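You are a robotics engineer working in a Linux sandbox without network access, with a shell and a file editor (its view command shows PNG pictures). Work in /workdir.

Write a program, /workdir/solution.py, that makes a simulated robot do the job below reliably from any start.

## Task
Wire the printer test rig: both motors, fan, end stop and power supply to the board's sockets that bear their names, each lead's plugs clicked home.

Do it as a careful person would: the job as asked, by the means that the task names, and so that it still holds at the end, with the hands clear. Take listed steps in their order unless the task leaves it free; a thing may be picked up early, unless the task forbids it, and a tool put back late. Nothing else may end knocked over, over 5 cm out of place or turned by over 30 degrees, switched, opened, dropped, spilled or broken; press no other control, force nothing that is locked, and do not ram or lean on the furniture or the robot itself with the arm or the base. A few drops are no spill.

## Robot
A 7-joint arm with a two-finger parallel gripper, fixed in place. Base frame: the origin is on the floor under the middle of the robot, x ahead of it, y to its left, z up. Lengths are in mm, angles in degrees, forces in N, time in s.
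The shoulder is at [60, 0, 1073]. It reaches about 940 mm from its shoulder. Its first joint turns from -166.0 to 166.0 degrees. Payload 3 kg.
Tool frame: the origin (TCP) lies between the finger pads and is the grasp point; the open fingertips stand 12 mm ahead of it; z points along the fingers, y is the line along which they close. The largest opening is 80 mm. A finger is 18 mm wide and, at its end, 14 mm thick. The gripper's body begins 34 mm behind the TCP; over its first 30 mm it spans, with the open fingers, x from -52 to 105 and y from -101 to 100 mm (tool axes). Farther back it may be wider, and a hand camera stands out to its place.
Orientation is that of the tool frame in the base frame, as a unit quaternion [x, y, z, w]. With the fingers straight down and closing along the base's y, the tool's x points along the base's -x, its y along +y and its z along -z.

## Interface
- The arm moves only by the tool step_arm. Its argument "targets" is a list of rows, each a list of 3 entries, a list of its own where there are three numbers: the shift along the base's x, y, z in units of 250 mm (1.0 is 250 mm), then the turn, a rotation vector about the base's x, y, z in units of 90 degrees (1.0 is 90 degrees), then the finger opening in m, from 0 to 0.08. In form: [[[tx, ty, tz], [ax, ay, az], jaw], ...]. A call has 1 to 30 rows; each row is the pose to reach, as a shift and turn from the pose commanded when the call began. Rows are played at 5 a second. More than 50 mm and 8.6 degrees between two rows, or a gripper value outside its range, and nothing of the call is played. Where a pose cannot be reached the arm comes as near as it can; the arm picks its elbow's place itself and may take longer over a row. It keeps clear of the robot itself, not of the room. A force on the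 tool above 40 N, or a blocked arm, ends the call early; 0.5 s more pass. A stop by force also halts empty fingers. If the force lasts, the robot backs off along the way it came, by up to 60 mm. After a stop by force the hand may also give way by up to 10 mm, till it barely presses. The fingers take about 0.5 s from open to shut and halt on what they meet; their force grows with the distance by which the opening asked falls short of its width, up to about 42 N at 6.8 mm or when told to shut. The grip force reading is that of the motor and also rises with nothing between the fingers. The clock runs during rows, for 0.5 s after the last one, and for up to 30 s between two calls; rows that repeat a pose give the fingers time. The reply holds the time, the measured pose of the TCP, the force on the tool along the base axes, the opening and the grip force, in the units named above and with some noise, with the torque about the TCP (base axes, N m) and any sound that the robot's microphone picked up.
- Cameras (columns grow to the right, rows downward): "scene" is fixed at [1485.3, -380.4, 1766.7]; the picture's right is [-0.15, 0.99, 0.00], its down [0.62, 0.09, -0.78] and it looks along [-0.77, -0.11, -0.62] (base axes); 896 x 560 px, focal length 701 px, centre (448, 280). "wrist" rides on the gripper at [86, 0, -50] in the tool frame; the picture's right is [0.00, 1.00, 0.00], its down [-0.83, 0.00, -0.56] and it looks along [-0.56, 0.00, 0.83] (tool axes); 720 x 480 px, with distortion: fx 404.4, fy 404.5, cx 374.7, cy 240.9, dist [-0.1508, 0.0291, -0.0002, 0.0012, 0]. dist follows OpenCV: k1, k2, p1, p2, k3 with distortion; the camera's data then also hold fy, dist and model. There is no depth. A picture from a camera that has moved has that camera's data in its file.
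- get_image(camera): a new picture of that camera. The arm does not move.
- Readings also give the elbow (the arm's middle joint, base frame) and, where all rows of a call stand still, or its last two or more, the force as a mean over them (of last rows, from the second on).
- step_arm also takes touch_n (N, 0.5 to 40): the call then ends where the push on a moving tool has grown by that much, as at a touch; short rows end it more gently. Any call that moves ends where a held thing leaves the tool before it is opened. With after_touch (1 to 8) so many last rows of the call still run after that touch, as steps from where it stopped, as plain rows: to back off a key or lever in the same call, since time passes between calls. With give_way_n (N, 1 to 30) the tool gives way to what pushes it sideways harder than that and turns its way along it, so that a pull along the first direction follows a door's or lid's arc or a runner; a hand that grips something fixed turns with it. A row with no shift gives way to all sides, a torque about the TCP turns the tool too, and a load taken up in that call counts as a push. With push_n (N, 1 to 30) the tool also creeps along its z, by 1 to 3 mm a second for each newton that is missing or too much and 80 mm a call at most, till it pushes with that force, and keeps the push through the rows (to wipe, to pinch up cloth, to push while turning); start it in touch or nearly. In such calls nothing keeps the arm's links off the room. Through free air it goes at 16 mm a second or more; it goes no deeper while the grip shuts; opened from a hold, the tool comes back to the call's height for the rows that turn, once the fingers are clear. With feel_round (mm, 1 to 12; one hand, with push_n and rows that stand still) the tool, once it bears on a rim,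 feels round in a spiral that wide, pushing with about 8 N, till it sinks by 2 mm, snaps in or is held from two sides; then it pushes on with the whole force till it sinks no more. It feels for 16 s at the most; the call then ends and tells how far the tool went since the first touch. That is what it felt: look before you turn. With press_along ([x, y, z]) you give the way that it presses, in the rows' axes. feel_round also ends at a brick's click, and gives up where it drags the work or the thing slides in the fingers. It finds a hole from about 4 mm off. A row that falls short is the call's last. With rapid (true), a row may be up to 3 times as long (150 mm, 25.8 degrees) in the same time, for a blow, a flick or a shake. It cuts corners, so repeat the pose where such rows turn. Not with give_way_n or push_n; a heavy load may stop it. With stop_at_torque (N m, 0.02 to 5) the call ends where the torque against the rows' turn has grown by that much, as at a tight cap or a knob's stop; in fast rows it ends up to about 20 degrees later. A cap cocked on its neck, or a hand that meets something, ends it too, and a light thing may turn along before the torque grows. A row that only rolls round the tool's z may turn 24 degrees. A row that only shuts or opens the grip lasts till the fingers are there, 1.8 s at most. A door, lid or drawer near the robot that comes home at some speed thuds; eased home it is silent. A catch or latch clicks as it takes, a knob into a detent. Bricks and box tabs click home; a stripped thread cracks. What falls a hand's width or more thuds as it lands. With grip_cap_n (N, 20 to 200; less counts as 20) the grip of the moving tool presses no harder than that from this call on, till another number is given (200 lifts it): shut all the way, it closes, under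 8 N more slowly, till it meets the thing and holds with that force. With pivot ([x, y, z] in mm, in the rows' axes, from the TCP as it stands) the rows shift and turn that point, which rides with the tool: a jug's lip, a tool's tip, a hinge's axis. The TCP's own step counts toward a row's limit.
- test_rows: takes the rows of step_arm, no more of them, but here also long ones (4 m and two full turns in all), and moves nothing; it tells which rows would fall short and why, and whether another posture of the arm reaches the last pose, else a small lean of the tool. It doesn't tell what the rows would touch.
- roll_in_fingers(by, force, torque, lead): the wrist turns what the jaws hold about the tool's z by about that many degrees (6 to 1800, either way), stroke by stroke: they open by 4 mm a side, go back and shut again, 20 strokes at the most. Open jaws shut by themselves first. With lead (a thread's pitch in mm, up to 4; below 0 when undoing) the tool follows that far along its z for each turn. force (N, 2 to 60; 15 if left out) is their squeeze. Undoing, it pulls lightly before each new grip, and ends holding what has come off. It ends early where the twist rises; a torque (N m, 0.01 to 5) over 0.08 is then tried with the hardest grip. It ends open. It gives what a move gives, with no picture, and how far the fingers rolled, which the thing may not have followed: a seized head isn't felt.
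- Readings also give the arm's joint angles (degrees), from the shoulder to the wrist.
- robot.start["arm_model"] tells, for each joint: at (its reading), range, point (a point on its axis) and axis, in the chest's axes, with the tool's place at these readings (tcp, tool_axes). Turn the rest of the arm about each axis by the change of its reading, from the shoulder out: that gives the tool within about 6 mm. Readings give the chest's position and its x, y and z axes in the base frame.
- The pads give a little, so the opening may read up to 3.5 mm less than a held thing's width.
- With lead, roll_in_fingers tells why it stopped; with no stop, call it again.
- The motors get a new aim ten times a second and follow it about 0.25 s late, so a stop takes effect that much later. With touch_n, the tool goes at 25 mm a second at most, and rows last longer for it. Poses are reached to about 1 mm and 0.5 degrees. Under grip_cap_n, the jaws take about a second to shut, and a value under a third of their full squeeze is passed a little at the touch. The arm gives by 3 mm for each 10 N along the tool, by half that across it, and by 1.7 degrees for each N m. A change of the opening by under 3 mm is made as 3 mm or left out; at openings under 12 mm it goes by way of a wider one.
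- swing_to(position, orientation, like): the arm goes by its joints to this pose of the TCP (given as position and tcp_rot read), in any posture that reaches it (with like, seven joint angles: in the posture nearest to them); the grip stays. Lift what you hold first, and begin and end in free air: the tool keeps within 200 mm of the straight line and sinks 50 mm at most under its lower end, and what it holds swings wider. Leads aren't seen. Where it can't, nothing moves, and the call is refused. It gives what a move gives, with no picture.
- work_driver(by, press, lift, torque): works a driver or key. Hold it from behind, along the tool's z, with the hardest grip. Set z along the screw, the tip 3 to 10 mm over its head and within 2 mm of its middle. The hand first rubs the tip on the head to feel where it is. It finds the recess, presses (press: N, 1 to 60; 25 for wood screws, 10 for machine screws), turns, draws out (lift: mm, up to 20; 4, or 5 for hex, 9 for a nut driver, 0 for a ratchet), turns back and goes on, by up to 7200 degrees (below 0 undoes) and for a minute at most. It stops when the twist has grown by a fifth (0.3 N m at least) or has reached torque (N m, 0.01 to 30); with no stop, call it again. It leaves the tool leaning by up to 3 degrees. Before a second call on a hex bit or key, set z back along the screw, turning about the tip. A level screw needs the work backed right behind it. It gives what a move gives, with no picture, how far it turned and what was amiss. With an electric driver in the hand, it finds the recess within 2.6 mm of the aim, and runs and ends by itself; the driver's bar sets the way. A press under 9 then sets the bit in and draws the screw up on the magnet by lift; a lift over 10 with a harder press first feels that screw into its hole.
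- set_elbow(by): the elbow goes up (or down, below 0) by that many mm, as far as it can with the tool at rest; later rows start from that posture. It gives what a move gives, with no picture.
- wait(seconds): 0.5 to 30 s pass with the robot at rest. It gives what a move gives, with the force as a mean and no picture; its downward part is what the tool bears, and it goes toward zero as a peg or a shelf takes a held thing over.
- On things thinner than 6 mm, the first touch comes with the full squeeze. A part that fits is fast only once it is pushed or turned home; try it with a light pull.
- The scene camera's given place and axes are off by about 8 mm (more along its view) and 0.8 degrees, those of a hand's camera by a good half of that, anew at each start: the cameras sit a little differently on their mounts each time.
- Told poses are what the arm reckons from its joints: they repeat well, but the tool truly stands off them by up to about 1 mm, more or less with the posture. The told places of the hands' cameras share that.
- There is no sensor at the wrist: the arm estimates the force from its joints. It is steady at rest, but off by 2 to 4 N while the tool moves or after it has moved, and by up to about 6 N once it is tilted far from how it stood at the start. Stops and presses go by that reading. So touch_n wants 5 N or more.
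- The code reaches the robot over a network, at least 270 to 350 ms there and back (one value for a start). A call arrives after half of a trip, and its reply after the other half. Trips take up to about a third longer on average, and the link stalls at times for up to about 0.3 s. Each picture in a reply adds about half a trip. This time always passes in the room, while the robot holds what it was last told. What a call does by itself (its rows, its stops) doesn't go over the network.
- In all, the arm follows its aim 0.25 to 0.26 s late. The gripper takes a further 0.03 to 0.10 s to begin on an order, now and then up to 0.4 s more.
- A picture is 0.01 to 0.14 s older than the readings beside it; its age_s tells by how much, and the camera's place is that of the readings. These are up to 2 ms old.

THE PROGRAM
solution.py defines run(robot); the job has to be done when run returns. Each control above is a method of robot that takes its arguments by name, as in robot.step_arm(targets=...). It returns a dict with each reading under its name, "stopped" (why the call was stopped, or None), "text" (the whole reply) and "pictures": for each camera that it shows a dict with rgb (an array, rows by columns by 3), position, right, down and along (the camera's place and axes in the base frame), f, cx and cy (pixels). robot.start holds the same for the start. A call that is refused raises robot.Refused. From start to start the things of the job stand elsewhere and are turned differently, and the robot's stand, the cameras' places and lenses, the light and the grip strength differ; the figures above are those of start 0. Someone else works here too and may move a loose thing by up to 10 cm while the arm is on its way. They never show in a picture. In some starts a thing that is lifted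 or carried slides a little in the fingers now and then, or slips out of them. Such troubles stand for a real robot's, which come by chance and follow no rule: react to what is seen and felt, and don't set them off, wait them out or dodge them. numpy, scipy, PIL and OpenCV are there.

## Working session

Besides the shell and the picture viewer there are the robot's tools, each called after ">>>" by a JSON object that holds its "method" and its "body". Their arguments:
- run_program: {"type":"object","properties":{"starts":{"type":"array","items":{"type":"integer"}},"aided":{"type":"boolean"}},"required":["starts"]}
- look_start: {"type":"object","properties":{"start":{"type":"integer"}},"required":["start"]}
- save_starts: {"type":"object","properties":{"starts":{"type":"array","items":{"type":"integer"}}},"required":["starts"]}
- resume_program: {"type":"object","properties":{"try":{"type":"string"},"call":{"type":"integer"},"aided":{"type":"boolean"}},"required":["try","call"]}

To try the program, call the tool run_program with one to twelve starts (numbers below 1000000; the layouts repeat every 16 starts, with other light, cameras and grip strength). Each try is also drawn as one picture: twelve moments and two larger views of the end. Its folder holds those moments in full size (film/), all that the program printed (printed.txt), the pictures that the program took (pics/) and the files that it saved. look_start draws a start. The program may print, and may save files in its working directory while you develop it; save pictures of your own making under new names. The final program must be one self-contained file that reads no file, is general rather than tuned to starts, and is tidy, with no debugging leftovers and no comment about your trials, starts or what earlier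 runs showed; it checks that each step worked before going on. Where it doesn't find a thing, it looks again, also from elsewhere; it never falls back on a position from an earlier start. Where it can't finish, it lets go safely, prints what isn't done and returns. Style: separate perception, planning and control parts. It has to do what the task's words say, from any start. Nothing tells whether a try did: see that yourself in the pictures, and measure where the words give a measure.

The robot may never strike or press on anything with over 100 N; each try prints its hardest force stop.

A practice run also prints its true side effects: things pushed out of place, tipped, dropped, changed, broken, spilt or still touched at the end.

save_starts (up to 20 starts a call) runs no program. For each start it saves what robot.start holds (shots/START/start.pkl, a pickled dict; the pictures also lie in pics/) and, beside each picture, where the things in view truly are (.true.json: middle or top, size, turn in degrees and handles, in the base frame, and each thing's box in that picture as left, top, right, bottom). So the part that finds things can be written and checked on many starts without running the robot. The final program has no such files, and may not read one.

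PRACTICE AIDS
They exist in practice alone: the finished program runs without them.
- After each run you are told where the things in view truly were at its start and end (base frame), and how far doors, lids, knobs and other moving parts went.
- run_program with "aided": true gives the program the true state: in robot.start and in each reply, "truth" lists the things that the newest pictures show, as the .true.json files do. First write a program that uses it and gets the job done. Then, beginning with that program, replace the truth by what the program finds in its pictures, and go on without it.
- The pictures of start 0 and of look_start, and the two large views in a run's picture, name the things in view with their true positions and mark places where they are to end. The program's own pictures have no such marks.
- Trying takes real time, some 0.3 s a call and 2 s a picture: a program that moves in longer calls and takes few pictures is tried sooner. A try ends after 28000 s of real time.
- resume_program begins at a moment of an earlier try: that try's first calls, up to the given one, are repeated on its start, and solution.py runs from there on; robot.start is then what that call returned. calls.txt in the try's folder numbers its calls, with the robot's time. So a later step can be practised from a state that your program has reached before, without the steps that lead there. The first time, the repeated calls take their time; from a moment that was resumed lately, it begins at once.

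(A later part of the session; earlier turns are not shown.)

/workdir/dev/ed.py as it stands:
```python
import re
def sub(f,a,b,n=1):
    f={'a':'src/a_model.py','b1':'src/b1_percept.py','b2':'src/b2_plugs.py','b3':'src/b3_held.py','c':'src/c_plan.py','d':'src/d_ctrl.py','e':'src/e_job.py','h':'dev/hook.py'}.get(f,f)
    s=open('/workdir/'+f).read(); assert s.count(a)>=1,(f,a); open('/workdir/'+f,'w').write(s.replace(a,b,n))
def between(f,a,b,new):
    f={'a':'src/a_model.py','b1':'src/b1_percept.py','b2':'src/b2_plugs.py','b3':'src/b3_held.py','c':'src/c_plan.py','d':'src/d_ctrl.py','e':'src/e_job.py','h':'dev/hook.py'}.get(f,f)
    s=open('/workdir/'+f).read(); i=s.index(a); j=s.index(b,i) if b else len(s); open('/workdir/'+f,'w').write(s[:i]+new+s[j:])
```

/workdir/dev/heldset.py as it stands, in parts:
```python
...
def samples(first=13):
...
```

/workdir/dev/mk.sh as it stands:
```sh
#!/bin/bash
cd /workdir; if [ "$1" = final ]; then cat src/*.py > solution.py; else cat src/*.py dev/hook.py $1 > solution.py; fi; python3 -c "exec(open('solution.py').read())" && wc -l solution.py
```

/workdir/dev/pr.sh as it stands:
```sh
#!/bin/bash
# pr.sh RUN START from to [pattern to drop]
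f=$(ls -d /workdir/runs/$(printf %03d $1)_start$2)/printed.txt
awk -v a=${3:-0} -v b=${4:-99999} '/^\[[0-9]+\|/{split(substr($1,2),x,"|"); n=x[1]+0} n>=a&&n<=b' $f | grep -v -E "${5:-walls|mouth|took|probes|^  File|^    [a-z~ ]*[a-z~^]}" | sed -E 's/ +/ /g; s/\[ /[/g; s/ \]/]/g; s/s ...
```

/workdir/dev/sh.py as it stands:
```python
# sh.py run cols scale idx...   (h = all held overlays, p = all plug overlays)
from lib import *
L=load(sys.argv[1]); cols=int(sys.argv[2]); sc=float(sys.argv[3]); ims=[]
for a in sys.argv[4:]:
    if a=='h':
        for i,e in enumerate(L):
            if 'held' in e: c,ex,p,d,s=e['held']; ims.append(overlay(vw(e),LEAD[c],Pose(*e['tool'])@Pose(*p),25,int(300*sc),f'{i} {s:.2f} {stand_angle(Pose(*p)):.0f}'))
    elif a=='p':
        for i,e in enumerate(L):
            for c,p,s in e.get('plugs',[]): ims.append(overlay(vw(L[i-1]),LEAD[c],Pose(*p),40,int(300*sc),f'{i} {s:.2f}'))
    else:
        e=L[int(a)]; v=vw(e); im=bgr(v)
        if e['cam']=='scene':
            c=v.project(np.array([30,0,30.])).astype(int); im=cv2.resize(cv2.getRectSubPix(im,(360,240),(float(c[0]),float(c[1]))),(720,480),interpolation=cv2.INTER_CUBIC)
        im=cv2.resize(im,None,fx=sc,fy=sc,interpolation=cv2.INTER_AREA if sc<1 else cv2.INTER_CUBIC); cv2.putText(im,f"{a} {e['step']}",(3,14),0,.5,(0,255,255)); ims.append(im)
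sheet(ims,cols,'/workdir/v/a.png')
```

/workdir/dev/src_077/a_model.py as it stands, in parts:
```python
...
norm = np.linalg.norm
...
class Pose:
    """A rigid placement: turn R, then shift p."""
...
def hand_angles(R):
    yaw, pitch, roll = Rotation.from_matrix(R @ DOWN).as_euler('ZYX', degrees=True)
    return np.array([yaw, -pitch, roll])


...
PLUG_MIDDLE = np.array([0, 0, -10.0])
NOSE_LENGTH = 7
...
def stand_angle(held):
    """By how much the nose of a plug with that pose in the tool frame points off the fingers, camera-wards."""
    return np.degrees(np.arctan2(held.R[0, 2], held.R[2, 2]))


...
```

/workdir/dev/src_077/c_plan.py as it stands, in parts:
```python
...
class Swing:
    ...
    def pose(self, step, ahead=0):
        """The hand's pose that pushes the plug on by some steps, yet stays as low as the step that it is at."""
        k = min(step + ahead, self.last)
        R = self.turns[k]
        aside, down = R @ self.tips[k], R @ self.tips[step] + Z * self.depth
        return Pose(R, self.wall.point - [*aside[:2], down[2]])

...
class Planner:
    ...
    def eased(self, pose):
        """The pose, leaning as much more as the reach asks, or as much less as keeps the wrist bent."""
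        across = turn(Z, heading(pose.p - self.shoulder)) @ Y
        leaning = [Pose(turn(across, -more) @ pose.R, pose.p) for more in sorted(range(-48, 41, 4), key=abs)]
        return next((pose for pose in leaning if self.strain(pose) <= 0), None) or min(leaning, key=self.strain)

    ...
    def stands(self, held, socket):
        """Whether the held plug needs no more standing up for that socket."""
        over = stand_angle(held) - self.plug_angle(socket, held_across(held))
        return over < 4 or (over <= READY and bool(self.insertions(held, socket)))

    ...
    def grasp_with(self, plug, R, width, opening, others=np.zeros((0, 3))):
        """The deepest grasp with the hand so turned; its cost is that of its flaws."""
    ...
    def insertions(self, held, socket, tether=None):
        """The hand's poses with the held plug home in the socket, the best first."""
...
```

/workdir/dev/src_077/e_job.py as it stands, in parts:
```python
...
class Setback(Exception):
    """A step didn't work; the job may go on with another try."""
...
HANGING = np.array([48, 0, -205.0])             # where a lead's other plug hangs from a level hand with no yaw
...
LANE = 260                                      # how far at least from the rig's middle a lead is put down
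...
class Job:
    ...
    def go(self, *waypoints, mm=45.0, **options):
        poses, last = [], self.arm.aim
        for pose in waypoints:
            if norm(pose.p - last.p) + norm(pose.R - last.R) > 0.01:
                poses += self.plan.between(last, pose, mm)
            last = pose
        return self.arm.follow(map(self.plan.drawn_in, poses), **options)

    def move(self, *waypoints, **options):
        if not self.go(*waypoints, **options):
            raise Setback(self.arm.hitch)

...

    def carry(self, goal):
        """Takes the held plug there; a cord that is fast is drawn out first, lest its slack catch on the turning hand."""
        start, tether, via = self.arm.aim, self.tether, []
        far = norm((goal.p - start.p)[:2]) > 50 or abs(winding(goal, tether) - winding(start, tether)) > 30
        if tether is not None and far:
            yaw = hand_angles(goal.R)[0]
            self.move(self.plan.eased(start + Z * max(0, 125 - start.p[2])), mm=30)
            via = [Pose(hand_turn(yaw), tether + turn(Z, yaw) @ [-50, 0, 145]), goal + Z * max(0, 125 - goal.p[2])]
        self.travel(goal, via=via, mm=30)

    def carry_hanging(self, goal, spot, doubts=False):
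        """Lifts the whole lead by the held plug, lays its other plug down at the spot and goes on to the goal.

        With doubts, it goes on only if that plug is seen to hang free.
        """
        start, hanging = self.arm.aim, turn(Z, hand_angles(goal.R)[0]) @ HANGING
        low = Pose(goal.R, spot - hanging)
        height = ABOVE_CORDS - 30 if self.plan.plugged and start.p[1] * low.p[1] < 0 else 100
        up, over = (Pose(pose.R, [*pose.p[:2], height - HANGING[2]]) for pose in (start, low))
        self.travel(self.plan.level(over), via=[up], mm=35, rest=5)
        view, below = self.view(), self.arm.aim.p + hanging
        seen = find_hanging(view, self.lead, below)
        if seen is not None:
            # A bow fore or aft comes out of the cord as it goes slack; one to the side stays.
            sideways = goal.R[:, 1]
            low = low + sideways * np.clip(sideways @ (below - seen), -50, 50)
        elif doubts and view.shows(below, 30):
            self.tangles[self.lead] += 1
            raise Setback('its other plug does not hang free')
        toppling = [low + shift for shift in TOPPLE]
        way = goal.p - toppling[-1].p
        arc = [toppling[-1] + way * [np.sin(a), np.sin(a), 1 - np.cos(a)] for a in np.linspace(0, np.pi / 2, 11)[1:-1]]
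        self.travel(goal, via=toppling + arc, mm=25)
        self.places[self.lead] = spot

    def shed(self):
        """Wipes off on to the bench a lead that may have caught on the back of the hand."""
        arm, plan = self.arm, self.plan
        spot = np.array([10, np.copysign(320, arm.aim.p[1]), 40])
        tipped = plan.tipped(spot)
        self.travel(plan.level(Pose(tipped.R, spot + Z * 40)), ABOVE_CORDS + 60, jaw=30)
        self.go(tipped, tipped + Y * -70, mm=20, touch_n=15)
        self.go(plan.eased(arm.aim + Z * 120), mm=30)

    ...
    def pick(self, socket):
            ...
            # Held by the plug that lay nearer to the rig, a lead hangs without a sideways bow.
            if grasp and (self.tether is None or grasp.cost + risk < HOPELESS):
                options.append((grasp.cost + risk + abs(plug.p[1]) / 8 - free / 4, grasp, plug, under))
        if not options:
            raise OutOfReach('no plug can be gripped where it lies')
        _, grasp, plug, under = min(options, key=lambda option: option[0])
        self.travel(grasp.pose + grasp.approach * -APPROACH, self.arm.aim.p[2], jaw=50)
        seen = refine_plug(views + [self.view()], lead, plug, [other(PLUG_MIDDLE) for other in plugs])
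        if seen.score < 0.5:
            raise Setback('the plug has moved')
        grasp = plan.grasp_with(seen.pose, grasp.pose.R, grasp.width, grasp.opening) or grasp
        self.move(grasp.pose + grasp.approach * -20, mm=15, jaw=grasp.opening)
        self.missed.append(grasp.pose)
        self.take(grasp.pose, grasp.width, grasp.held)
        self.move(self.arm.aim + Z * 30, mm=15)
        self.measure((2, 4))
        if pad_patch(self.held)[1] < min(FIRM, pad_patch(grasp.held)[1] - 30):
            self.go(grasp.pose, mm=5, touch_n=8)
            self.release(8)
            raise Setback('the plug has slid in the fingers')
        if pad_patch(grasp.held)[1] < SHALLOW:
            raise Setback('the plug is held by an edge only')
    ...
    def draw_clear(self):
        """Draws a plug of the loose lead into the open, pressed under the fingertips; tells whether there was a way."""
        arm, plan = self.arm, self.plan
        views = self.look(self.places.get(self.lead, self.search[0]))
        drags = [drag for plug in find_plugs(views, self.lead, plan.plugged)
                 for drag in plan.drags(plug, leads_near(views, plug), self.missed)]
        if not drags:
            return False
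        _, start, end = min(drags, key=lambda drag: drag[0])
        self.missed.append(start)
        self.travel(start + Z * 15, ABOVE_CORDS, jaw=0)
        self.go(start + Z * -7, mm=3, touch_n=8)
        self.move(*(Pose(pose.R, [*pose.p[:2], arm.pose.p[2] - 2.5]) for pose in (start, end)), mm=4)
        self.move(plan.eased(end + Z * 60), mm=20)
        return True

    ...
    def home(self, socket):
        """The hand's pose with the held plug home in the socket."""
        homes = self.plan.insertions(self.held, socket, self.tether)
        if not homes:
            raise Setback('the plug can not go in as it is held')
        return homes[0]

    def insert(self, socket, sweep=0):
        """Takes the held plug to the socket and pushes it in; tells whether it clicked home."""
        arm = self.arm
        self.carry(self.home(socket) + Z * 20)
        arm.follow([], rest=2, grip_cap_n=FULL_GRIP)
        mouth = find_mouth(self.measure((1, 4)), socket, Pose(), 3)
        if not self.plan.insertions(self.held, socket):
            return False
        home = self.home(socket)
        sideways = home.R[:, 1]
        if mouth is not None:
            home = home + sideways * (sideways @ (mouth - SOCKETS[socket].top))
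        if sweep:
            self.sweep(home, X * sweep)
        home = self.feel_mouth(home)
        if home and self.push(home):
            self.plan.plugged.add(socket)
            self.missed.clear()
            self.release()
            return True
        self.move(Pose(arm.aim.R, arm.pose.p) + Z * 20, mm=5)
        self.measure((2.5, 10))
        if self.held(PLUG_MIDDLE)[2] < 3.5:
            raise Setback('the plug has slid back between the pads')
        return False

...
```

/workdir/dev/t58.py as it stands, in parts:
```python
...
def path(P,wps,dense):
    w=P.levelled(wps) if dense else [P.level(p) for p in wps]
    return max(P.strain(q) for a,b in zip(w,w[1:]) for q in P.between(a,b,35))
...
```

```bash
cd /workdir/dev; cat > h1.py <<'E'
from heldset import *
S=[s for s in samples(62) if s['m'][2]>0]
S=[s for s in S if stand_angle(Pose(*s['ex']))<45]
pickle.dump(S,open('held3.pkl','wb'))
print(len(S))
ray=np.array([-.79,0,.61])
for across in (0,1):
  for st in ('stand','insert','unplug'):
    T=[s for s in S if (s['e']['width']<13)==across and s['e']['step'] and s['e']['step'].startswith(st)]
    if not T: continue
    d=np.array([(Pose(*s['got'])(PLUG_MIDDLE)-s['m'])@ray for s in T]); x=np.array([(Pose(*s['ex'])(PLUG_MIDDLE)-s['m'])@ray for s in T])
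    print(across,st,len(T),'got: med %.2f sd %.2f >2:%d >3:%d >4:%d'%(np.median(d),d.std(),(abs(d)>2).sum(),(abs(d)>3).sum(),(abs(d)>4).sum()),' exp: med %.2f sd %.2f'%(np.median(x),x.std()))
for s in S:
    d=(Pose(*s['got'])(PLUG_MIDDLE)-s['m'])@ray
    if abs(d)>3: print(s['name'],s['c'],s['e']['step'],'w%.0f'%s['e']['width'],'d %.1f'%d,'got',round(stand_angle(Pose(*s['got']))),'ex',round(stand_angle(Pose(*s['ex']))),np.round(s['bs']),'sc %.2f'%s['sc'],s['m'][::2].round(1))
E
time python3 h1.py
```

```text
1326
0 stand 499 got: med -0.49 sd 1.25 >2:54 >3:14 >4:3  exp: med -2.37 sd 1.76
0 insert 531 got: med -0.73 sd 1.64 >2:102 >3:28 >4:12  exp: med -0.51 sd 1.73
0 unplug 37 got: med -1.15 sd 1.33 >2:7 >3:3 >4:1  exp: med 0.30 sd 0.89
1 stand 135 got: med -0.61 sd 1.64 >2:28 >3:9 >4:3  exp: med -2.79 sd 2.13
1 insert 114 got: med -0.39 sd 2.33 >2:21 >3:10 >4:6  exp: med -0.40 sd 2.74
64.141#9 red insert red FAN w15 d -3.2 got 29 ex 29 [32. 26.] sc 0.69 [-3.4 10.9]
64.141#29 blue stand_up blue X MOTOR w17 d 7.1 got 19 ex 19 [123. 107.] sc 0.30 [1.3 3.8]
64.141#30 blue insert blue X MOTOR w17 d 7.7 got 19 ex 19 [111. 107.] sc 0.30 [1.8 3.5]
64.141#31 blue insert blue X MOTOR w17 d 7.2 got 19 ex 19 [111. 107.] sc 0.30 [1.4 3.9]
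64.141#32 blue insert blue X MOTOR w17 d 7.5 got 19 ex 19 [111. 107.] sc 0.30 [2.  4.1]
64.141#33 blue insert blue X MOTOR w17 d 7.9 got 19 ex 19 [111. 107.] sc 0.30 [2.2 3.8]
64.141#34 blue insert blue X MOTOR w17 d 8.0 got 19 ex 19 [111. 107.] sc 0.30 [2.1 3.5]
64.141#35 blue insert blue X MOTOR w17 d 8.1 got 19 ex 19 [111. 107.] sc 0.30 [2.1 3.3]
65.300#87 white stand_up white END STOP w10 d -5.5 got 33 ex 11 [17. 17.] sc 0.45 [-8.9 11.3]
65.338#57 red insert red FAN w15 d -5.1 got 29 ex 29 [31. 27.] sc 0.60 [-3.3  8.9]
65.340#69 red insert red FAN w15 d -3.4 got 29 ex 29 [29. 29.] sc 0.58 [-3.8 10.2]
65.348#44 blue insert blue board X MOTOR w10 d -3.8 got 19 ex 12 [12. 12.] sc 0.51 [-6.4  8.5]
65.348#81 white insert white board END STOP w15 d -3.7 got 23 ex 17 [23. 13.] sc 0.46 [-8.6 10.6]
65.348#110 white stand_up white board END STOP w15 d -3.2 got -1 ex 11 [ 6. 28.] sc 0.43 [-7.5 12.2]
65.348#112 white insert white board END STOP w15 d -3.2 got 5 ex -1 [-8.  6.] sc 0.54 [-7.4 11.9]
65.351#90 white stand_up white END STOP w10 d -3.8 got 31 ex 15 [21. 21.] sc 0.40 [-6.7 13.1]
67.400#162 white stand_up white END STOP w15 d -3.3 got 24 ex 15 [25. 17.] sc 0.51 [-5.9  9.4]
67.402#119 white stand_up white board END STOP w15 d -3.8 got 20 ex 11 [19. 15.] sc 0.50 [-7.1 10.9]
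67.402#127 white stand_up white END STOP w10 d -5.4 got 15 ex 15 [21. 21.] sc 0.30 [-6.6 11.2]
67.403#83 white insert white board END STOP w15 d -3.2 got 26 ex 26 [29. 25.] sc 0.61 [-6.5 12.1]
67.404#83 white pick white END STOP w10 d -9.2 got 20 ex 20 [91. 29.] sc 0.30 [-10.9   8.6]
67.407#73 white stand_up white board END STOP w15 d -3.7 got 6 ex 15 [32. 10.] sc 0.49 [-6.1 11.5]
71.408#60 red insert red board FAN w15 d -3.4 got 16 ex 15 [17. 13.] sc 0.71 [-7.8 10.1]
71.408#86 white insert white board END STOP w15 d -3.6 got 18 ex 16 [16. 16.] sc 0.44 [-7.4 10.7]
71.410#58 red insert red FAN w15 d -4.9 got 30 ex 29 [30. 28.] sc 0.67 [-3.4  9.8]
76.430#39 blue stand_up blue board X MOTOR w10 d 3.0 got 24 ex 19 [27. 28.] sc 0.44 [-0.3  3.8]
76.430#41 blue insert blue board X MOTOR w10 d 3.2 got 27 ex 26 [26. 27.] sc 0.44 [-1.   4.3]
76.430#42 blue insert blue board X MOTOR w10 d 3.3 got 28 ex 27 [27. 28.] sc 0.41 [-0.9  4.1]
76.430#48 blue pick blue board X MOTOR w17 d -4.2 got 30 ex 38 [74. 46.] sc 0.48 [-0.9  5.3]
76.430#49 blue insert blue board X MOTOR w16 d -4.0 got 24 ex 30 [14. 46.] sc 0.47 [0.2 6. ]
76.430#97 white insert white board END STOP w15 d -3.8 got 35 ex 28 [38. 18.] sc 0.57 [-5.9  9.4]
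76.432#129 red unplug red FAN w16 d -3.7 got 19 ex 17 [15. 19.] sc 0.56 [-3.6  6.8]
76.432#135 red unplug red board FAN w15 d -5.6 got 17 ex 21 [19. 23.] sc 0.60 [-1.9  9. ]
76.432#162 white insert white board END STOP w15 d -3.3 got 24 ex 22 [23. 21.] sc 0.49 [-5.6  9.7]
76.437#132 white pick white END STOP w10 d -6.1 got 3 ex 23 [88. 32.] sc 0.49 [-5.6 10.6]
76.438#76 white stand_up white board END STOP w15 d -3.0 got 24 ex 15 [24. 18.] sc 0.62 [-6.1 10.8]
76.438#84 white stand_up white END STOP w10 d -3.5 got 31 ex 19 [25. 25.] sc 0.49 [-6.4 11.9]
76.438#85 white insert white END STOP w10 d -4.1 got 31 ex 31 [30. 30.] sc 0.52 [-6.5 11.8]
76.440#12 green stand_up green board Y MOTOR w15 d 5.1 got 26 ex 11 [29.  5.] sc 0.61 [-8.4  9.4]
76.440#15 green insert green board Y MOTOR w15 d 7.6 got -30 ex -3 [  4. -10.] sc 0.66 [-9.8  8. ]
76.440#16 green insert green board Y MOTOR w15 d 5.3 got -14 ex -30 [-11. 131.] sc 0.63 [-9.3  9.3]
76.440#17 green insert green board Y MOTOR w15 d -3.5 got -48 ex -14 [-11. -17.] sc 0.65 [-10.   8.]
76.440#148 white insert white board END STOP w15 d -3.3 got 10 ex 9 [10.  8.] sc 0.39 [-5.9 10.3]
76.440#177 yellow insert yellow POWER SUPPLY w15 d 3.6 got 57 ex 24 [-29.  53.] sc 0.80 [-2.6  3.2]
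76.441#74 white stand_up white board END STOP w15 d -3.1 got 20 ex 11 [19. 15.] sc 0.43 [-6.2 11.3]
77.443#39 blue stand_up blue board X MOTOR w10 d -3.3 got 19 ex 11 [17. 17.] sc 0.51 [-5.7  9.9]
77.443#74 white stand_up white board END STOP w15 d -3.9 got 18 ex 11 [26. 16.] sc 0.50 [-7.1 11.2]
77.443#82 white stand_up white END STOP w15 d -3.4 got 16 ex 15 [30. 12.] sc 0.47 [-6.4 11.3]
77.444#65 red insert red FAN w15 d -5.7 got 26 ex 26 [27. 25.] sc 0.59 [-6.2 10.1]
77.444#100 blue stand_up blue board X MOTOR w10 d -3.6 got -5 ex 11 [17. 17.] sc 0.60 [-6.7 12.4]
77.444#211 red stand_up red board FAN w10 d -10.0 got 3 ex 3 [16. 17.] sc 0.30 [-15.9  10.4]
77.444#212 red insert red board FAN w9 d -11.4 got 3 ex 3 [0. 6.] sc 0.30 [-17.7  10.5]
77.444#213 red insert red board FAN w9 d -11.2 got 3 ex 3 [1. 5.] sc 0.30 [-17.5  10.3]
77.444#214 red insert red board FAN w9 d -11.5 got 3 ex 3 [1. 5.] sc 0.30 [-17.7  10.5]
77.444#215 red insert red board FAN w9 d -5.3 got 24 ex 3 [1. 5.] sc 0.42 [-18.2  10.2]
77.444#254 red insert red FAN w15 d -3.4 got 15 ex 21 [22. 20.] sc 0.44 [-1.   6.7]
77.444#271 red stand_up red board FAN w15 d 4.3 got 29 ex 11 [22. 12.] sc 0.62 [-11.    6.5]
77.444#297 red insert red FAN w15 d -3.2 got 28 ex 26 [31. 21.] sc 0.72 [-0.7  8.6]
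77.446#75 white stand_up white board END STOP w15 d -3.3 got 25 ex 19 [26. 24.] sc 0.39 [-6.1 11.7]
77.446#103 yellow stand_up yellow POWER SUPPLY w15 d -3.2 got 32 ex 23 [30. 32.] sc 0.55 [-3.9 11.8]
77.449#136 red unplug red FAN w15 d -3.9 got 19 ex 21 [20. 22.] sc 0.72 [-0.8  8.3]
77.458#46 blue stand_up blue board X MOTOR w10 d -3.3 got 20 ex 15 [21. 21.] sc 0.50 [-4.7  9.4]
77.458#104 white stand_up white END STOP w15 d -3.3 got 24 ex 15 [23. 19.] sc 0.44 [-6.7 10. ]
77.462#13 green insert green board Y MOTOR w15 d 3.1 got 27 ex 22 [22. 22.] sc 0.56 [-1.9 10.4]
77.462#32 blue insert blue X MOTOR w15 d 3.2 got 27 ex 27 [31. 23.] sc 0.65 [-3.1 11.4]
77.462#93 yellow insert yellow board POWER w10 d 3.2 got 2 ex -10 [-10. -10.] sc 0.53 [-11.4  11.8]
77.462#94 yellow insert yellow board POWER w10 d 5.4 got 1 ex 2 [14. 14.] sc 0.49 [-10.2  11.4]
real	1m2.953s
user	0m51.457s
sys	0m8.586s
```

```bash
cd /workdir; dev/pr.sh 77 444 552 720 | cut -c1-150 | head -70
```

```text
[552|1108] put_down blue 
 #103 hanging None
 [557] [-11.7 -419.4 25.8] F [0.2 0.4 1.2] w 16.4 26.2 STOP6 the force on the tool cha
[567|1135] pick blue board X MOTOR
 #107 plug [-14.6 -425.5 5.7] dir 160 dip 0 roll 5 sc 0.85 err [1.9 1.4 -0.4] 1
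 #107 plug [0. -405.9 6.9] dir -76 dip -15 roll 4 sc 0.67 err [-1.8 0.4 0.8] 24
 grasp [169.7 -30. -8.] [-20.1 -427.4 19.6] open 33 w 16.0 cost 59.1 others 1357
 grasp [93.6 -10. 0.] [-0.8 -401.6 14.3] open 32 w 16.0 cost 11.8 others 1130
 [577] [0.1 -400.3 24.2] F [0.5 0.5 0.8] w 32.2 0.7 STOP5 the force on the tool cha
X motor lead: something is in the way of the fingers
[581|1170] pick blue board X MOTOR
 #111 plug [10.2 -395.2 5.4] dir -45 dip 2 roll 9 sc 0.74 err [0.4 1.2 -1.8] 1
 #111 plug [-8.7 -421.3 5.] dir 154 dip 0 roll 6 sc 0.68 err [1.7 1.6 -1.1] 0
 grasp [105.2 8. 0.] [8.4 -394.2 14.1] open 38 w 16.0 cost 17.7 others 1436
 grasp [-16. 8. 8.] [-8.4 -423.9 18.4] open 32 w 16.0 cost 39.0 others 1423
 [591] [7.2 -394.5 20.8] F [-0.4 -1.3 2.5] w 37.8 0.0 STOP5 the force on the tool cha
X motor lead: something is in the way of the fingers
[595|1201] pick blue board X MOTOR
 #115 plug [9.9 -395.1 5.5] dir -42 dip 1 roll 15 sc 0.83 err [1.2 1.3 -1.6] 2
 #115 plug [-12.7 -424.5 4.7] dir 149 dip 1 roll 2 sc 0.69 err [1.8 0.5 -0.4] 1
 grasp [138.4 -0. 0.] [7.7 -393.1 13.] open 27 w 16.0 cost 12.0 others 1544
 grasp [-30.7 -0. 0.] [-10.1 -426. 13.] open 23 w 16.0 cost 10.5 others 1347
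 [605] [7.7 -392.9 21.9] F [0. 0.2 -0.7] w 28.0 0.0 STOP4 the force on the tool cha
X motor lead: something is in the way of the fingers
[609|1232] draw_clear blue 
 #119 plug [8.4 -395.1 6.8] dir -39 dip 2 roll 17 sc 0.86 err [0.7 1.3 -0.3] 2
 #119 plug [-15.4 -428.7 5.4] dir 152 dip 0 roll 1 sc 0.75 err [1.1 1.3 0.3] 0
 [617] [-17.3 -431.7 22.8] F [-1.7 -0.8 -0.3] w 0.0 30.1 STOP8 the force on the tool cha
 [618] [-21.7 -441.4 24.3] F [-0.6 0.4 -1.9] w 0.0 0.0 STOP6 the force on the tool pas
X motor lead: STOP6 the force on the tool pas
[622|1258] pick blue board X MOTOR
 #122 plug [8.8 -395.1 6.8] dir -39 dip 2 roll 17 sc 0.90 err [1.1 1.4 -0.3] 2
 #122 plug [-19.9 -433. 5.6] dir 146 dip 0 roll 2 sc 0.87 err [1.6 1. 0.4] 0
 grasp [141. -20. 0.] [4. -391.2 15.6] open 34 w 16.0 cost 13.5 others 1251
 grasp [-34.2 -0. 0.] [-17.5 -434.7 13.] open 29 w 16.0 cost 9.6 others 1039
 [632] [-17.4 -434.4 18.1] F [0.3 -0.5 1.] w 29.0 0.0 STOP7 the force on the tool cha
X motor lead: something is in the way of the fingers
[636|1285] pick blue board X MOTOR
 #126 plug [9.2 -395.2 5.9] dir -39 dip 2 roll 16 sc 0.91 err [1.5 1.3 -1.2] 1
 #126 plug [-19.6 -431.5 4.6] dir 141 dip 0 roll 4 sc 0.84 err [1.9 0.5 -0.5] 1
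 grasp [151.4 -10. 0.] [5.6 -392.6 14.3] open 34 w 16.0 cost 12.5 others 1240
 grasp [-59.4 -0. 0.] [-17.3 -433.4 13.] open 35 w 16.0 cost 12.4 others 1080
 [646] [4. -392.7 19.4] F [0.9 0.6 2.4] w 35.3 0.1 STOP7 the force on the tool cha
X motor lead: something is in the way of the fingers
[650|1314] pick blue board X MOTOR
 #130 plug [7.4 -395.8 7.2] dir -36 dip 2 roll 19 sc 0.90 err [0.7 0.6 -0.9] 1
 #130 plug [-24.9 -434.3 5.3] dir 142 dip 0 roll 2 sc 0.81 err [1.7 0.7 0.2] 0
 grasp [164.5 -0. 0.] [5. -394.1 13.6] open 37 w 16.0 cost 11.6 others 1072
 grasp [-48. -10. 0.] [-21.4 -437.3 14.3] open 31 w 16.0 cost 11.5 others 890
 #132 held [2.3 5.9] 87 sc 0.70 w 15 exp [3. 5.7] 91 true [0.7 6.5] [85, 95]
[664|1350] stand_up blue board X MOTOR
 wall ([56.0, 164.0, 41.0], 42, 4.3, 19)
 #133 hanging None
 swing 2/4/6/29 2/7/12/30 3/9/15/29 7/6/12/22 11/5/9/22 15/3/5/20 18/3/6/20 19/2/4/20
 #134 held [-6.2 9.1] 26 sc 0.71@26 0.30@87 w 15 exp [-3.1 6.6] 11 true [-5.5 9.1] [25, 9]
[680|1381] stand_up blue board X MOTOR
 wall ([0.0, 76.0, 25.0], 21, 5.5, 4)
 swing 3/3/10/26 3/3/9/26 3/3/9/26 3/3/9/26 4/3/9/27
 #135 held [-8.5 8.9] 14 sc 0.45@14 0.44@14 0.45@14 0.45@28 0.30@90 w 15 exp [-7.8 8.7] 11 true [-7.8 9.] [23, 11]
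 #136 hanging None
X motor lead: its other plug does not hang free
[692|1409] put_down blue 
 #137 hanging None
[707|1436] draw_clear blue 
 #141 plug [-54.9 -377.8 5.7] dir -98 dip 0 roll 12 sc 0.94 err [1.1 2.4 -0.4] 180
 #141 plug [15.1 -387.2 5.3] dir 88 dip -2 roll 12 sc 0.80 err [-0. 0.1 -0.8] 178
 [715] [17.9 -387.3 23.] F [0.1 0.7 1.9] w 0.0 34.2 STOP8 the force on the tool cha
 [716] [32.7 -388.1 23.2] F [-1.3 -0.3 1.1] w 3.5 0.1 STOP7 the force on the tool pas
X motor lead: STOP7 the force on the tool pas
[720|1459] pick blue board X MOTOR
```

```bash
cd /workdir/dev; python3 sh.py 077.444 3 0.66 102 103 106 114 133 140; awk '($1>=615 && $1<=621)||($1>=713 && $1<=718)' /workdir/runs/077_start444/calls.log | cut -c1-330; grep -h "draw_clear" /workdir/runs/0[67]*/calls.log | grep -i "stopped" | grep -c "passed"; grep -h "draw_clear" /workdir/runs/0[67]*/printed.txt | wc -l
```

```text
616 draw_clear blue  1248.5 13  [ -16.7 -431.6   39.1] [60.   0.  -0.2] F [1.4 0.6 0.6] 0.0 29.9 [-28.  19.  -7. 118.   3.  44. -97.] | 
617 draw_clear blue  1251.0 8 8 [ -17.3 -431.7   22.8] [60. -0.  0.] F [-1.7 -0.8 -0.3] 0.0 30.1 [-28.  20.  -7. 118.   4.  42. -97.] | stopped in row 8: the force on the tool changed by as much as was asked; the commanded pose now lies on the row's line, as far along as the tool got
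618 draw_clear blue  1253.0 13  [ -21.7 -441.4   24.3] [60.   0.2 -0.1] F [-0.6  0.4 -1.9] 0.0 0.0 [-29.  20.  -7. 118.   4.  42. -98.] | stops so far: 1, the hardest at 40 N stopped in row 6: the force on the tool passed its limit at 40 N (the readings are from after the stop); the commanded pose is now the measured one
619 None 1254.1 1  [ -21.6 -441.4   22.9] [60.   0.2 -0.1] F [ 0.4  1.1 -1.5] 0.0 0.0 [-29.  20.  -7. 118.   4.  42. -98.] | stops so far: 1, the hardest at 40 N
620 None 1255.5 2  [ -21.6 -441.4   23. ] [60.   0.2 -0.1] F [ 0.   1.1 -1.7] 18.9 0.1 [-29.  20.  -7. 118.   4.  42. -98.] | stops so far: 1, the hardest at 40 N
621 None 1257.0 3  [ -21.7 -441.4   47.4] [60.   0.2 -0.1] F [-0.1  0.8 -1.4] 18.9 0.0 [-29.  18.  -7. 117.   3.  45. -98.] | stops so far: 1, the hardest at 40 N
714 draw_clear blue  1449.3 8  [  17.8 -387.5   38.8] [ 0.1  0.1 -0.2] F [ 0.6 -0.6 -0.7] 2.4 0.0 [-39.  20.  10. 116.  -5.  44. -26.] | stops so far: 1, the hardest at 40 N
715 draw_clear blue  1451.8 8 8 [  17.9 -387.3   23. ] [ 0.1  0.1 -0.2] F [0.1 0.7 1.9] 0.0 34.2 [-39.  21.  10. 117.  -6.  42. -26.] | stops so far: 1, the hardest at 40 N stopped in row 8: the force on the tool changed by as much as was asked; the commanded pose now lies on the row's line, as far along as the tool got
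716 draw_clear blue  1453.9 13  [  32.7 -388.1   23.2] [ 0.1 -0.1 -0.1] F [-1.3 -0.3  1.1] 3.5 0.1 [-38.  23.  10. 114.  -6.  44. -25.] | stops so far: 2, the hardest at 40 N stopped in row 7: the force on the tool passed its limit at 40 N (the readings are from after the stop); the commanded pose is now the measured one
717 None 1455.0 1  [  32.8 -388.    23.1] [-0.  -0.  -0.1] F [-0.4 -1.   0.5] 0.0 0.0 [-38.  23.  10. 114.  -6.  44. -25.] | stops so far: 2, the hardest at 40 N
718 None 1456.4 2  [  32.7 -388.    23.2] [-0.  -0.  -0.1] F [-1.1 -1.1 -0.4] 18.9 0.0 [-38.  23.  10. 114.  -6.  44. -25.] | stops so far: 2, the hardest at 40 N
2
36
```

View /workdir/v/a.png

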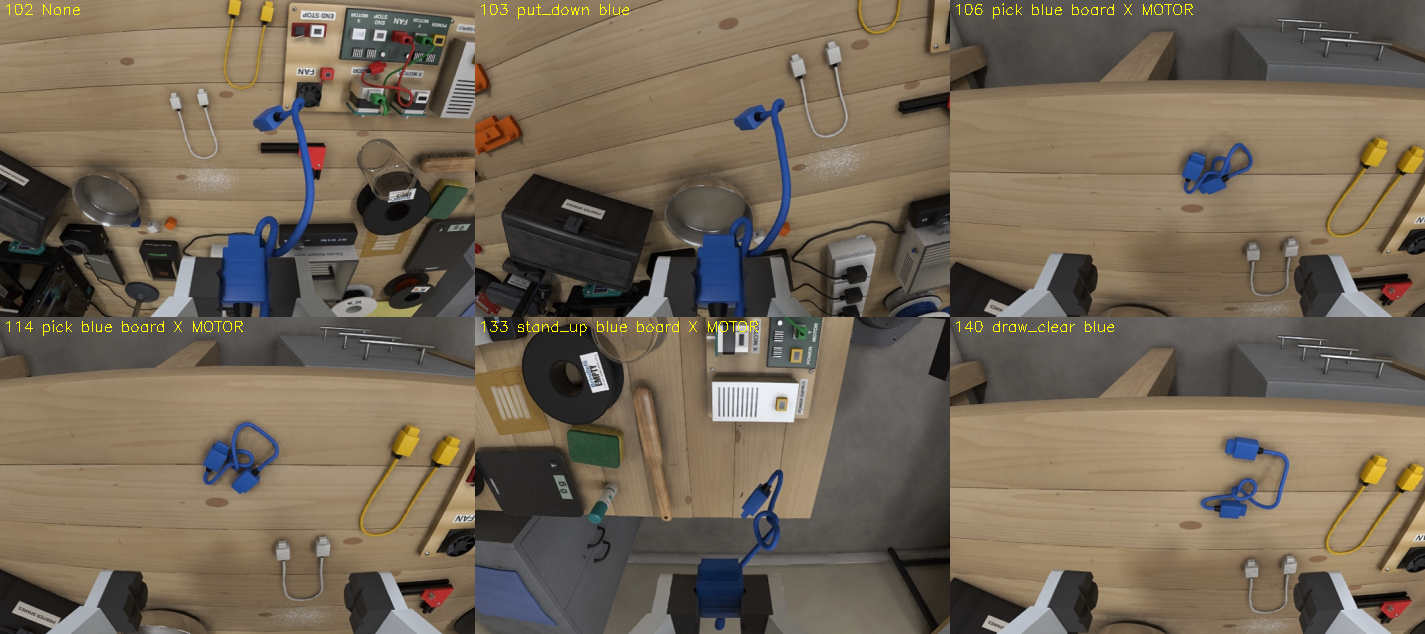

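```bash
cd /workdir; cat > dev/e78.py <<'E'
import sys; sys.path.insert(0,'/workdir/dev')
from ed import *
sub('e',"""        start, hanging = self.arm.aim, turn(Z, hand_angles(goal.R)[0]) @ HANGING
        low = Pose(goal.R, spot - hanging)
""","""        self.rise(150)
        start, hanging = self.arm.aim, turn(Z, hand_angles(goal.R)[0]) @ HANGING
        low = Pose(goal.R, spot - hanging)
""")
sub('e',"""            self.move(self.plan.eased(start + Z * max(0, 125 - start.p[2])), mm=30)
""","""            self.rise(125)
""")
sub('e',"""    def carry(self, goal):
""","""    def rise(self, height):
        \"\"\"Goes straight up; a hand that turned low down would sweep its camera under the wired cords.\"\"\"
        self.move(self.plan.eased(self.arm.aim + Z * max(0, height - self.arm.aim.p[2])), mm=30)

    def carry(self, goal):
""")
sub('e',"""        spot = np.array([10, np.copysign(320, arm.aim.p[1]), 40])
""","""        spot = np.array([10, LANE if arm.aim.p[1] > 0 else -320, 40])
""")
sub('e',"""        self.go(tipped, tipped + Y * -70, mm=20, touch_n=15)
""","""        self.go(tipped, tipped + Y * -60, mm=20, touch_n=15)
""")
sub('e',"""        self.move(*(Pose(pose.R, [*pose.p[:2], arm.pose.p[2] - 2.5]) for pose in (start, end)), mm=4)
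        self.move(plan.eased(end + Z * 60), mm=20)
""","""        self.go(*(Pose(pose.R, [*pose.p[:2], arm.pose.p[2] - 2.5]) for pose in (start, end)), mm=4, touch_n=25)
        self.rise(85)
""")
sub('e',"""        if seen.score < 0.5:
            raise Setback('the plug has moved')
        grasp = plan.grasp_with(seen.pose, grasp.pose.R, grasp.width, grasp.opening) or grasp
        self.move(grasp.pose + grasp.approach * -20, mm=15, jaw=grasp.opening)
        self.missed.append(grasp.pose)
""","""        found_before = any(norm(pose.p - grasp.pose.p) < 12 for pose in self.missed)
        self.missed.append(grasp.pose)
        if seen.score >= 0.5:
            grasp = plan.grasp_with(seen.pose, grasp.pose.R, grasp.width, grasp.opening) or grasp
        elif not found_before:
            raise Setback('the plug is no longer seen where it lay')
        self.move(grasp.pose + grasp.approach * -20, mm=15, jaw=grasp.opening)
""")
sub('e',"""        \"\"\"The hand's pose with the held plug home in the socket.\"\"\"
        homes = self.plan.insertions(self.held, socket, self.tether)
        if not homes:
            raise Setback('the plug can not go in as it is held')
        return homes[0]
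""","""        \"\"\"The hand's pose with the held plug home in the socket; where room is short, with the plug a little aslant.\"\"\"
        tip = self.held(Z * NOSE_LENGTH)
        for R in (turn(Y, aslant) for aslant in (0, -4, 4, -8, 8, -12, 12)):
            homes = self.plan.insertions(Pose(R, tip - R @ tip) @ self.held, socket, self.tether)
            if homes:
                return homes[0]
        raise Setback('the plug can not go in as it is held')
""")
sub('e',"""        if not self.plan.insertions(self.held, socket):
            return False
""","""        if not (self.plan.insertions(self.held, socket) or self.plan.stands(self.held, socket)):
            return False
""")
E
python3 dev/e78.py && dev/mk.sh; awk 'length>128' src/*.py
```

```text
2196 solution.py
```

>>> {"method": "run_program", "body": {"starts": [444,448,463,464,465,466,467,468,469,470,471,472], "aided": true}}

```text
start 444: the program ran to its end; ended at 1054 s after 562 calls; force stops 0; side effects: none; picture: runs/078_start444/film.png
truly, at the start (base frame, mm): green motor lead middle [592.0, 453.0, 883.0]; green plug middle [517.0, 468.0, 885.0], turned -84.0 degrees; green plug middle [522.0, 421.0, 885.0], turned -84.0 degrees; red fan lead middle [669.0, 309.0, 883.0]; red plug middle [616.0, 364.0, 885.0], turned -118.0 degrees; red plug middle [594.0, 321.0, 885.0], turned -118.0 degrees; yellow power lead middle [608.0, -143.0, 883.0]; yellow plug middle [540.0, -106.0, 885.0], turned -101.0 degrees; yellow plug middle [531.0, -153.0, 885.0], turned -101.0 degrees; white switch lead middle [748.0, -223.0, 883.0]; white plug middle [672.0, -210.0, 885.0], turned -82.0 degrees; white plug middle [679.0, -257.0, 885.0], turned -82.0 degrees; blue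 motor lead middle [750.0, -308.0, 883.0]; blue plug middle [674.0, -300.0, 885.0], turned -78.0 degrees; blue plug middle [684.0, -347.0, 885.0], turned -78.0 degrees; glass wash jar middle [790.0, 120.0, 925.0], turned -90.0 degrees
truly, at the end (base frame, mm): green motor lead middle [632.0, 98.0, 946.0]; green plug middle [646.0, 57.0, 950.0], turned -90.0 degrees; green plug middle [564.0, 128.0, 915.0], turned -90.0 degrees; red fan lead middle [617.0, 57.0, 953.0]; red plug middle [626.0, -9.0, 914.0], turned -90.0 degrees; red plug middle [564.0, 96.0, 915.0], turned -91.0 degrees; yellow power lead middle [554.0, 196.0, 970.0]; yellow plug middle [562.0, 161.0, 915.0], turned -90.0 degrees; yellow plug middle [583.0, 228.0, 940.0], turned 90.0 degrees; white switch lead middle [589.0, 24.0, 937.0]; white plug middle [565.0, 62.0, 916.0], turned -90.0 degrees; white plug middle [562.0, -34.0, 914.0], turned 91.0 degrees; blue motor lead middle [615.0, 79.0, 955.0]; blue plug middle [646.0, 137.0, 950.0], turned -91.0 degrees; blue plug middle [563.0, 29.0, 915.0], turned 90.0 degrees; frame corner screw middle [770.0, -28.0, 902.0], turned to 0.0 degrees (shut 0.0, open 1440.0)
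truly, parts that move: frame corner screw turns from 0 (shut) to 1440 (open) degrees: 0 at the start, 0 to 0 on the way, 0 at the end
                                                                                                                                                                                                                                                                                                                                                                                                                                                                                                                                                                                                                                                                                                                                                                                                                                                                                                                                                                                                                                                                                                                                                                                                                                                                                                                                                                                                                                                                                                                                                                                                                                                                                                                                                                                                                                                                                                                                                                                                                                                                                                                                                                                                                                                                                                                                                         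                                                                                                                                                                                                                                         .

start 448: the program ran to its end; ended at 1074 s after 565 calls; force stops 0; side effects: none; picture: runs/078_start448/film.png
truly, at the start (base frame, mm): green motor lead middle [735.0, -179.0, 884.0]; green plug middle [744.0, -102.0, 885.0], turned -169.0 degrees; green plug middle [697.0, -113.0, 885.0], turned -169.0 degrees; red fan lead middle [728.0, -249.0, 883.0]; red plug middle [679.0, -190.0, 886.0], turned -121.0 degrees; red plug middle [655.0, -231.0, 885.0], turned -124.0 degrees; yellow power lead middle [422.0, -678.0, 883.0]; yellow plug middle [401.0, -604.0, 885.0], turned -146.0 degrees; yellow plug middle [361.0, -631.0, 885.0], turned -146.0 degrees; white switch lead middle [317.0, -638.0, 883.0]; white plug middle [259.0, -582.0, 885.0], turned -106.0 degrees; white plug middle [246.0, -628.0, 885.0], turned -106.0 degrees; blue motor lead middle [208.0, -751.0, 883.0]; blue plug middle [192.0, -676.0, 885.0], turned -150.0 degrees; blue plug middle [151.0, -700.0, 885.0], turned -150.0 degrees
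truly, at the end (base frame, mm): green motor lead middle [540.0, -412.0, 955.0]; green plug middle [524.0, -343.0, 915.0], turned -135.0 degrees; green plug middle [533.0, -452.0, 950.0], turned 45.0 degrees; red fan lead middle [496.0, -434.0, 942.0]; red plug middle [501.0, -366.0, 915.0], turned -135.0 degrees; red plug middle [472.0, -485.0, 914.0], turned 45.0 degrees; yellow power lead middle [565.0, -287.0, 974.0]; yellow plug middle [547.0, -319.0, 915.0], turned -135.0 degrees; yellow plug middle [608.0, -286.0, 940.0], turned 45.0 degrees; white switch lead middle [462.0, -457.0, 955.0]; white plug middle [478.0, -390.0, 915.0], turned -135.0 degrees; white plug middle [409.0, -455.0, 914.0], turned -135.0 degrees; blue motor lead middle [525.0, -416.0, 965.0]; blue plug middle [589.0, -395.0, 950.0], turned -136.0 degrees; blue plug middle [453.0, -413.0, 915.0], turned 45.0 degrees; frame corner screw middle [560.0, -600.0, 902.0], turned to 0.0 degrees (shut 0.0, open 1440.0)
truly, parts that move: frame corner screw turns from 0 (shut) to 1440 (open) degrees: 0 at the start, 0 to 0 on the way, 0 at the end
                                                                                                                                                                                                                                                                                                                                                                                                                                                                                                                                                                                                                                                                                                                                                                                                                                                                                                                                                                                                                                                                                                                                                                                                                                                                                                          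                                                                                                                                                                                                                                                                                                                                                                                                                                                                                                                                                                                                                                                                                                                                                                                                                                                                                                                                                                                                                                                                                                                                                                                                                                                                                        .

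start 463: the program ran to its end; ended at 1059 s after 577 calls; force stops 0; side effects: none; picture: runs/078_start463/film.png
truly, at the start (base frame, mm): green motor lead middle [731.0, 334.0, 883.0]; green plug middle [654.0, 337.0, 885.0], turned -75.0 degrees; green plug middle [667.0, 291.0, 885.0], turned -75.0 degrees; red fan lead middle [649.0, 212.0, 883.0]; red plug middle [600.0, 271.0, 885.0], turned -122.0 degrees; red plug middle [575.0, 231.0, 885.0], turned -122.0 degrees; yellow power lead middle [677.0, -259.0, 883.0]; yellow plug middle [601.0, -246.0, 885.0], turned -82.0 degrees; yellow plug middle [608.0, -293.0, 885.0], turned -82.0 degrees; white switch lead middle [752.0, -376.0, 883.0]; white plug middle [689.0, -333.0, 885.0], turned -106.0 degrees; white plug middle [675.0, -379.0, 885.0], turned -106.0 degrees; blue motor lead middle [686.0, -502.0, 883.0]; blue plug middle [626.0, -455.0, 885.0], turned -110.0 degrees; blue plug middle [609.0, -500.0, 885.0], turned -110.0 degrees
truly, at the end (base frame, mm): green motor lead middle [680.0, -6.0, 945.0]; green plug middle [696.0, -43.0, 950.0], turned -90.0 degrees; green plug middle [613.0, 28.0, 915.0], turned -90.0 degrees; red fan lead middle [665.0, -44.0, 954.0]; red plug middle [675.0, -109.0, 914.0], turned -90.0 degrees; red plug middle [613.0, -5.0, 915.0], turned -91.0 degrees; yellow power lead middle [607.0, 90.0, 973.0]; yellow plug middle [613.0, 61.0, 915.0], turned -90.0 degrees; yellow plug middle [633.0, 128.0, 940.0], turned 90.0 degrees; white switch lead middle [636.0, -70.0, 937.0]; white plug middle [613.0, -38.0, 915.0], turned -90.0 degrees; white plug middle [612.0, -132.0, 914.0], turned 90.0 degrees; blue motor lead middle [664.0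, -20.0, 956.0]; blue plug middle [696.0, 37.0, 950.0], turned -91.0 degrees; blue plug middle [613.0, -70.0, 915.0], turned 91.0 degrees; frame corner screw middle [820.0, -128.0, 902.0], turned to 0.0 degrees (shut 0.0, open 1440.0)
truly, parts that move: frame corner screw turns from 0 (shut) to 1440 (open) degrees: 0 at the start, 0 to 0 on the way, 0 at the end
                                                                                                                                                                                                                                                                                                                                                                                                                                                                                                                                                                                                                                                                                                                                                                                                                                                                                                                                                                                                                                                                                                                                                                                                                                                                                                                                                                                                                                                                                                                                                                                                                                                                                                                                                                                                                                                                                                                                                                                                                                                                                                              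                                                                                                                                                                                                                                                                                                                                                                                                                                                                                    .

start 464: the program ran to its end; ended at 2000 s after 1131 calls; force stops 0; side effects: rig red lead a on the floor; rig red lead b on the floor; picture: runs/078_start464/film.png
truly, at the start (base frame, mm): green motor lead middle [735.0, -179.0, 884.0]; green plug middle [744.0, -102.0, 885.0], turned -169.0 degrees; green plug middle [697.0, -113.0, 885.0], turned -169.0 degrees; red fan lead middle [728.0, -249.0, 883.0]; red plug middle [679.0, -190.0, 886.0], turned -121.0 degrees; red plug middle [655.0, -231.0, 885.0], turned -124.0 degrees; yellow power lead middle [422.0, -678.0, 883.0]; yellow plug middle [401.0, -604.0, 885.0], turned -146.0 degrees; yellow plug middle [361.0, -631.0, 885.0], turned -146.0 degrees; white switch lead middle [317.0, -638.0, 883.0]; white plug middle [259.0, -582.0, 885.0], turned -106.0 degrees; white plug middle [246.0, -628.0, 885.0], turned -106.0 degrees; blue motor lead middle [208.0, -751.0, 883.0]; blue plug middle [192.0, -676.0, 885.0], turned -150.0 degrees; blue plug middle [151.0, -700.0, 885.0], turned -150.0 degrees; frame corner screw middle [560.0, -600.0, 902.0], turned to 0.0 degrees (shut 0.0, open 1440.0)
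truly, at the end (base frame, mm): green motor lead middle [543.0, -411.0, 954.0]; green plug middle [524.0, -343.0, 915.0], turned -135.0 degrees; green plug middle [533.0, -451.0, 950.0], turned 46.0 degrees; red fan lead middle [540.0, -62.0, 21.0]; yellow power lead middle [565.0, -288.0, 975.0]; yellow plug middle [547.0, -319.0, 915.0], turned -135.0 degrees; yellow plug middle [608.0, -286.0, 940.0], turned 45.0 degrees; white switch lead middle [456.0, -455.0, 968.0]; white plug middle [478.0, -390.0, 915.0], turned -135.0 degrees; white plug middle [409.0, -456.0, 914.0], turned -135.0 degrees; blue motor lead middle [523.0, -417.0, 963.0]; blue plug middle [590.0, -395.0, 950.0], turned -135.0 degrees; blue plug middle [453.0, -414.0, 915.0], turned 46.0 degrees; frame corner screw middle [560.0, -600.0, 902.0], turned to 0.0 degrees (shut 0.0, open 1440.0); glass wash jar middle [679.0, -509.0, 925.0], turned -135.0 degrees; frame corner middle [567.0, -637.0, 889.0], turned -135.0 degrees
truly, parts that move: frame corner screw turns from 0 (shut) to 1440 (open) degrees: 0 at the start, 0 to 0 on the way, 0 at the end; spares case latch slides from 0 (shut) to 26 (open) mm: 0 at the start, 0 to 0 on the way, 0 at the end
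                                                                                                                                                                                                                                                                                                                                                                                                                                                                                                                                                                                                                                                                                                                                                                                                                                                                                                                                                                                                                                                                                                                                                                                                                                                                                                                                                                                                                                                                                                                                                                                                                                                                                                                                                                                                                                                                                                                                                                                                                                                                                                                                                                                                                                                                                                                                                                                                                                                                                                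                                                                                                  .

start 465: the program ran to its end; ended at 1303 s after 702 calls; force stops 1, the hardest at 40 N; side effects: none; picture: runs/078_start465/film.png
truly, at the start (base frame, mm): green motor lead middle [880.0, 287.0, 883.0]; green plug middle [817.0, 331.0, 885.0], turned -108.0 degrees; green plug middle [803.0, 286.0, 885.0], turned -108.0 degrees; red fan lead middle [808.0, 249.0, 883.0]; red plug middle [737.0, 283.0, 885.0], turned -93.0 degrees; red plug middle [734.0, 235.0, 885.0], turned -93.0 degrees; yellow power lead middle [745.0, -272.0, 883.0]; yellow plug middle [690.0, -255.0, 885.0], turned -116.0 degrees; yellow plug middle [669.0, -298.0, 885.0], turned -116.0 degrees; white switch lead middle [845.0, -304.0, 883.0]; white plug middle [769.0, -289.0, 885.0], turned -84.0 degrees; white plug middle [775.0, -337.0, 885.0], turned -84.0 degrees; blue motor lead middle [745.0, -406.0, 883.0]; blue plug middle [669.0, -415.0, 885.0], turned -65.0 degrees; blue plug middle [689.0, -459.0, 885.0], turned -65.0 degrees
truly, at the end (base frame, mm): green motor lead middle [780.0, 6.0, 954.0]; green plug middle [797.0, -42.0, 950.0], turned -89.0 degrees; green plug middle [713.0, 28.0, 915.0], turned -91.0 degrees; red fan lead middle [767.0, -47.0, 968.0]; red plug middle [713.0, -4.0, 915.0], turned 89.0 degrees; red plug middle [775.0, -109.0, 914.0], turned -90.0 degrees; yellow power lead middle [742.0, 127.0, 948.0]; yellow plug middle [713.0, 61.0, 915.0], turned -90.0 degrees; yellow plug middle [732.0, 128.0, 940.0], turned -90.0 degrees; white switch lead middle [731.0, -90.0, 981.0]; white plug middle [714.0, -38.0, 915.0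], turned -90.0 degrees; white plug middle [714.0, -133.0, 914.0], turned 90.0 degrees; blue motor lead middle [763.0, -29.0, 967.0]; blue plug middle [796.0, 36.0, 950.0], turned -90.0 degrees; blue plug middle [713.0, -72.0, 915.0], turned 90.0 degrees; frame corner screw middle [920.0, -128.0, 902.0], turned to 0.0 degrees (shut 0.0, open 1440.0)
truly, parts that move: frame corner screw turns from 0 (shut) to 1440 (open) degrees: 0 at the start, 0 to 0 on the way, 0 at the end
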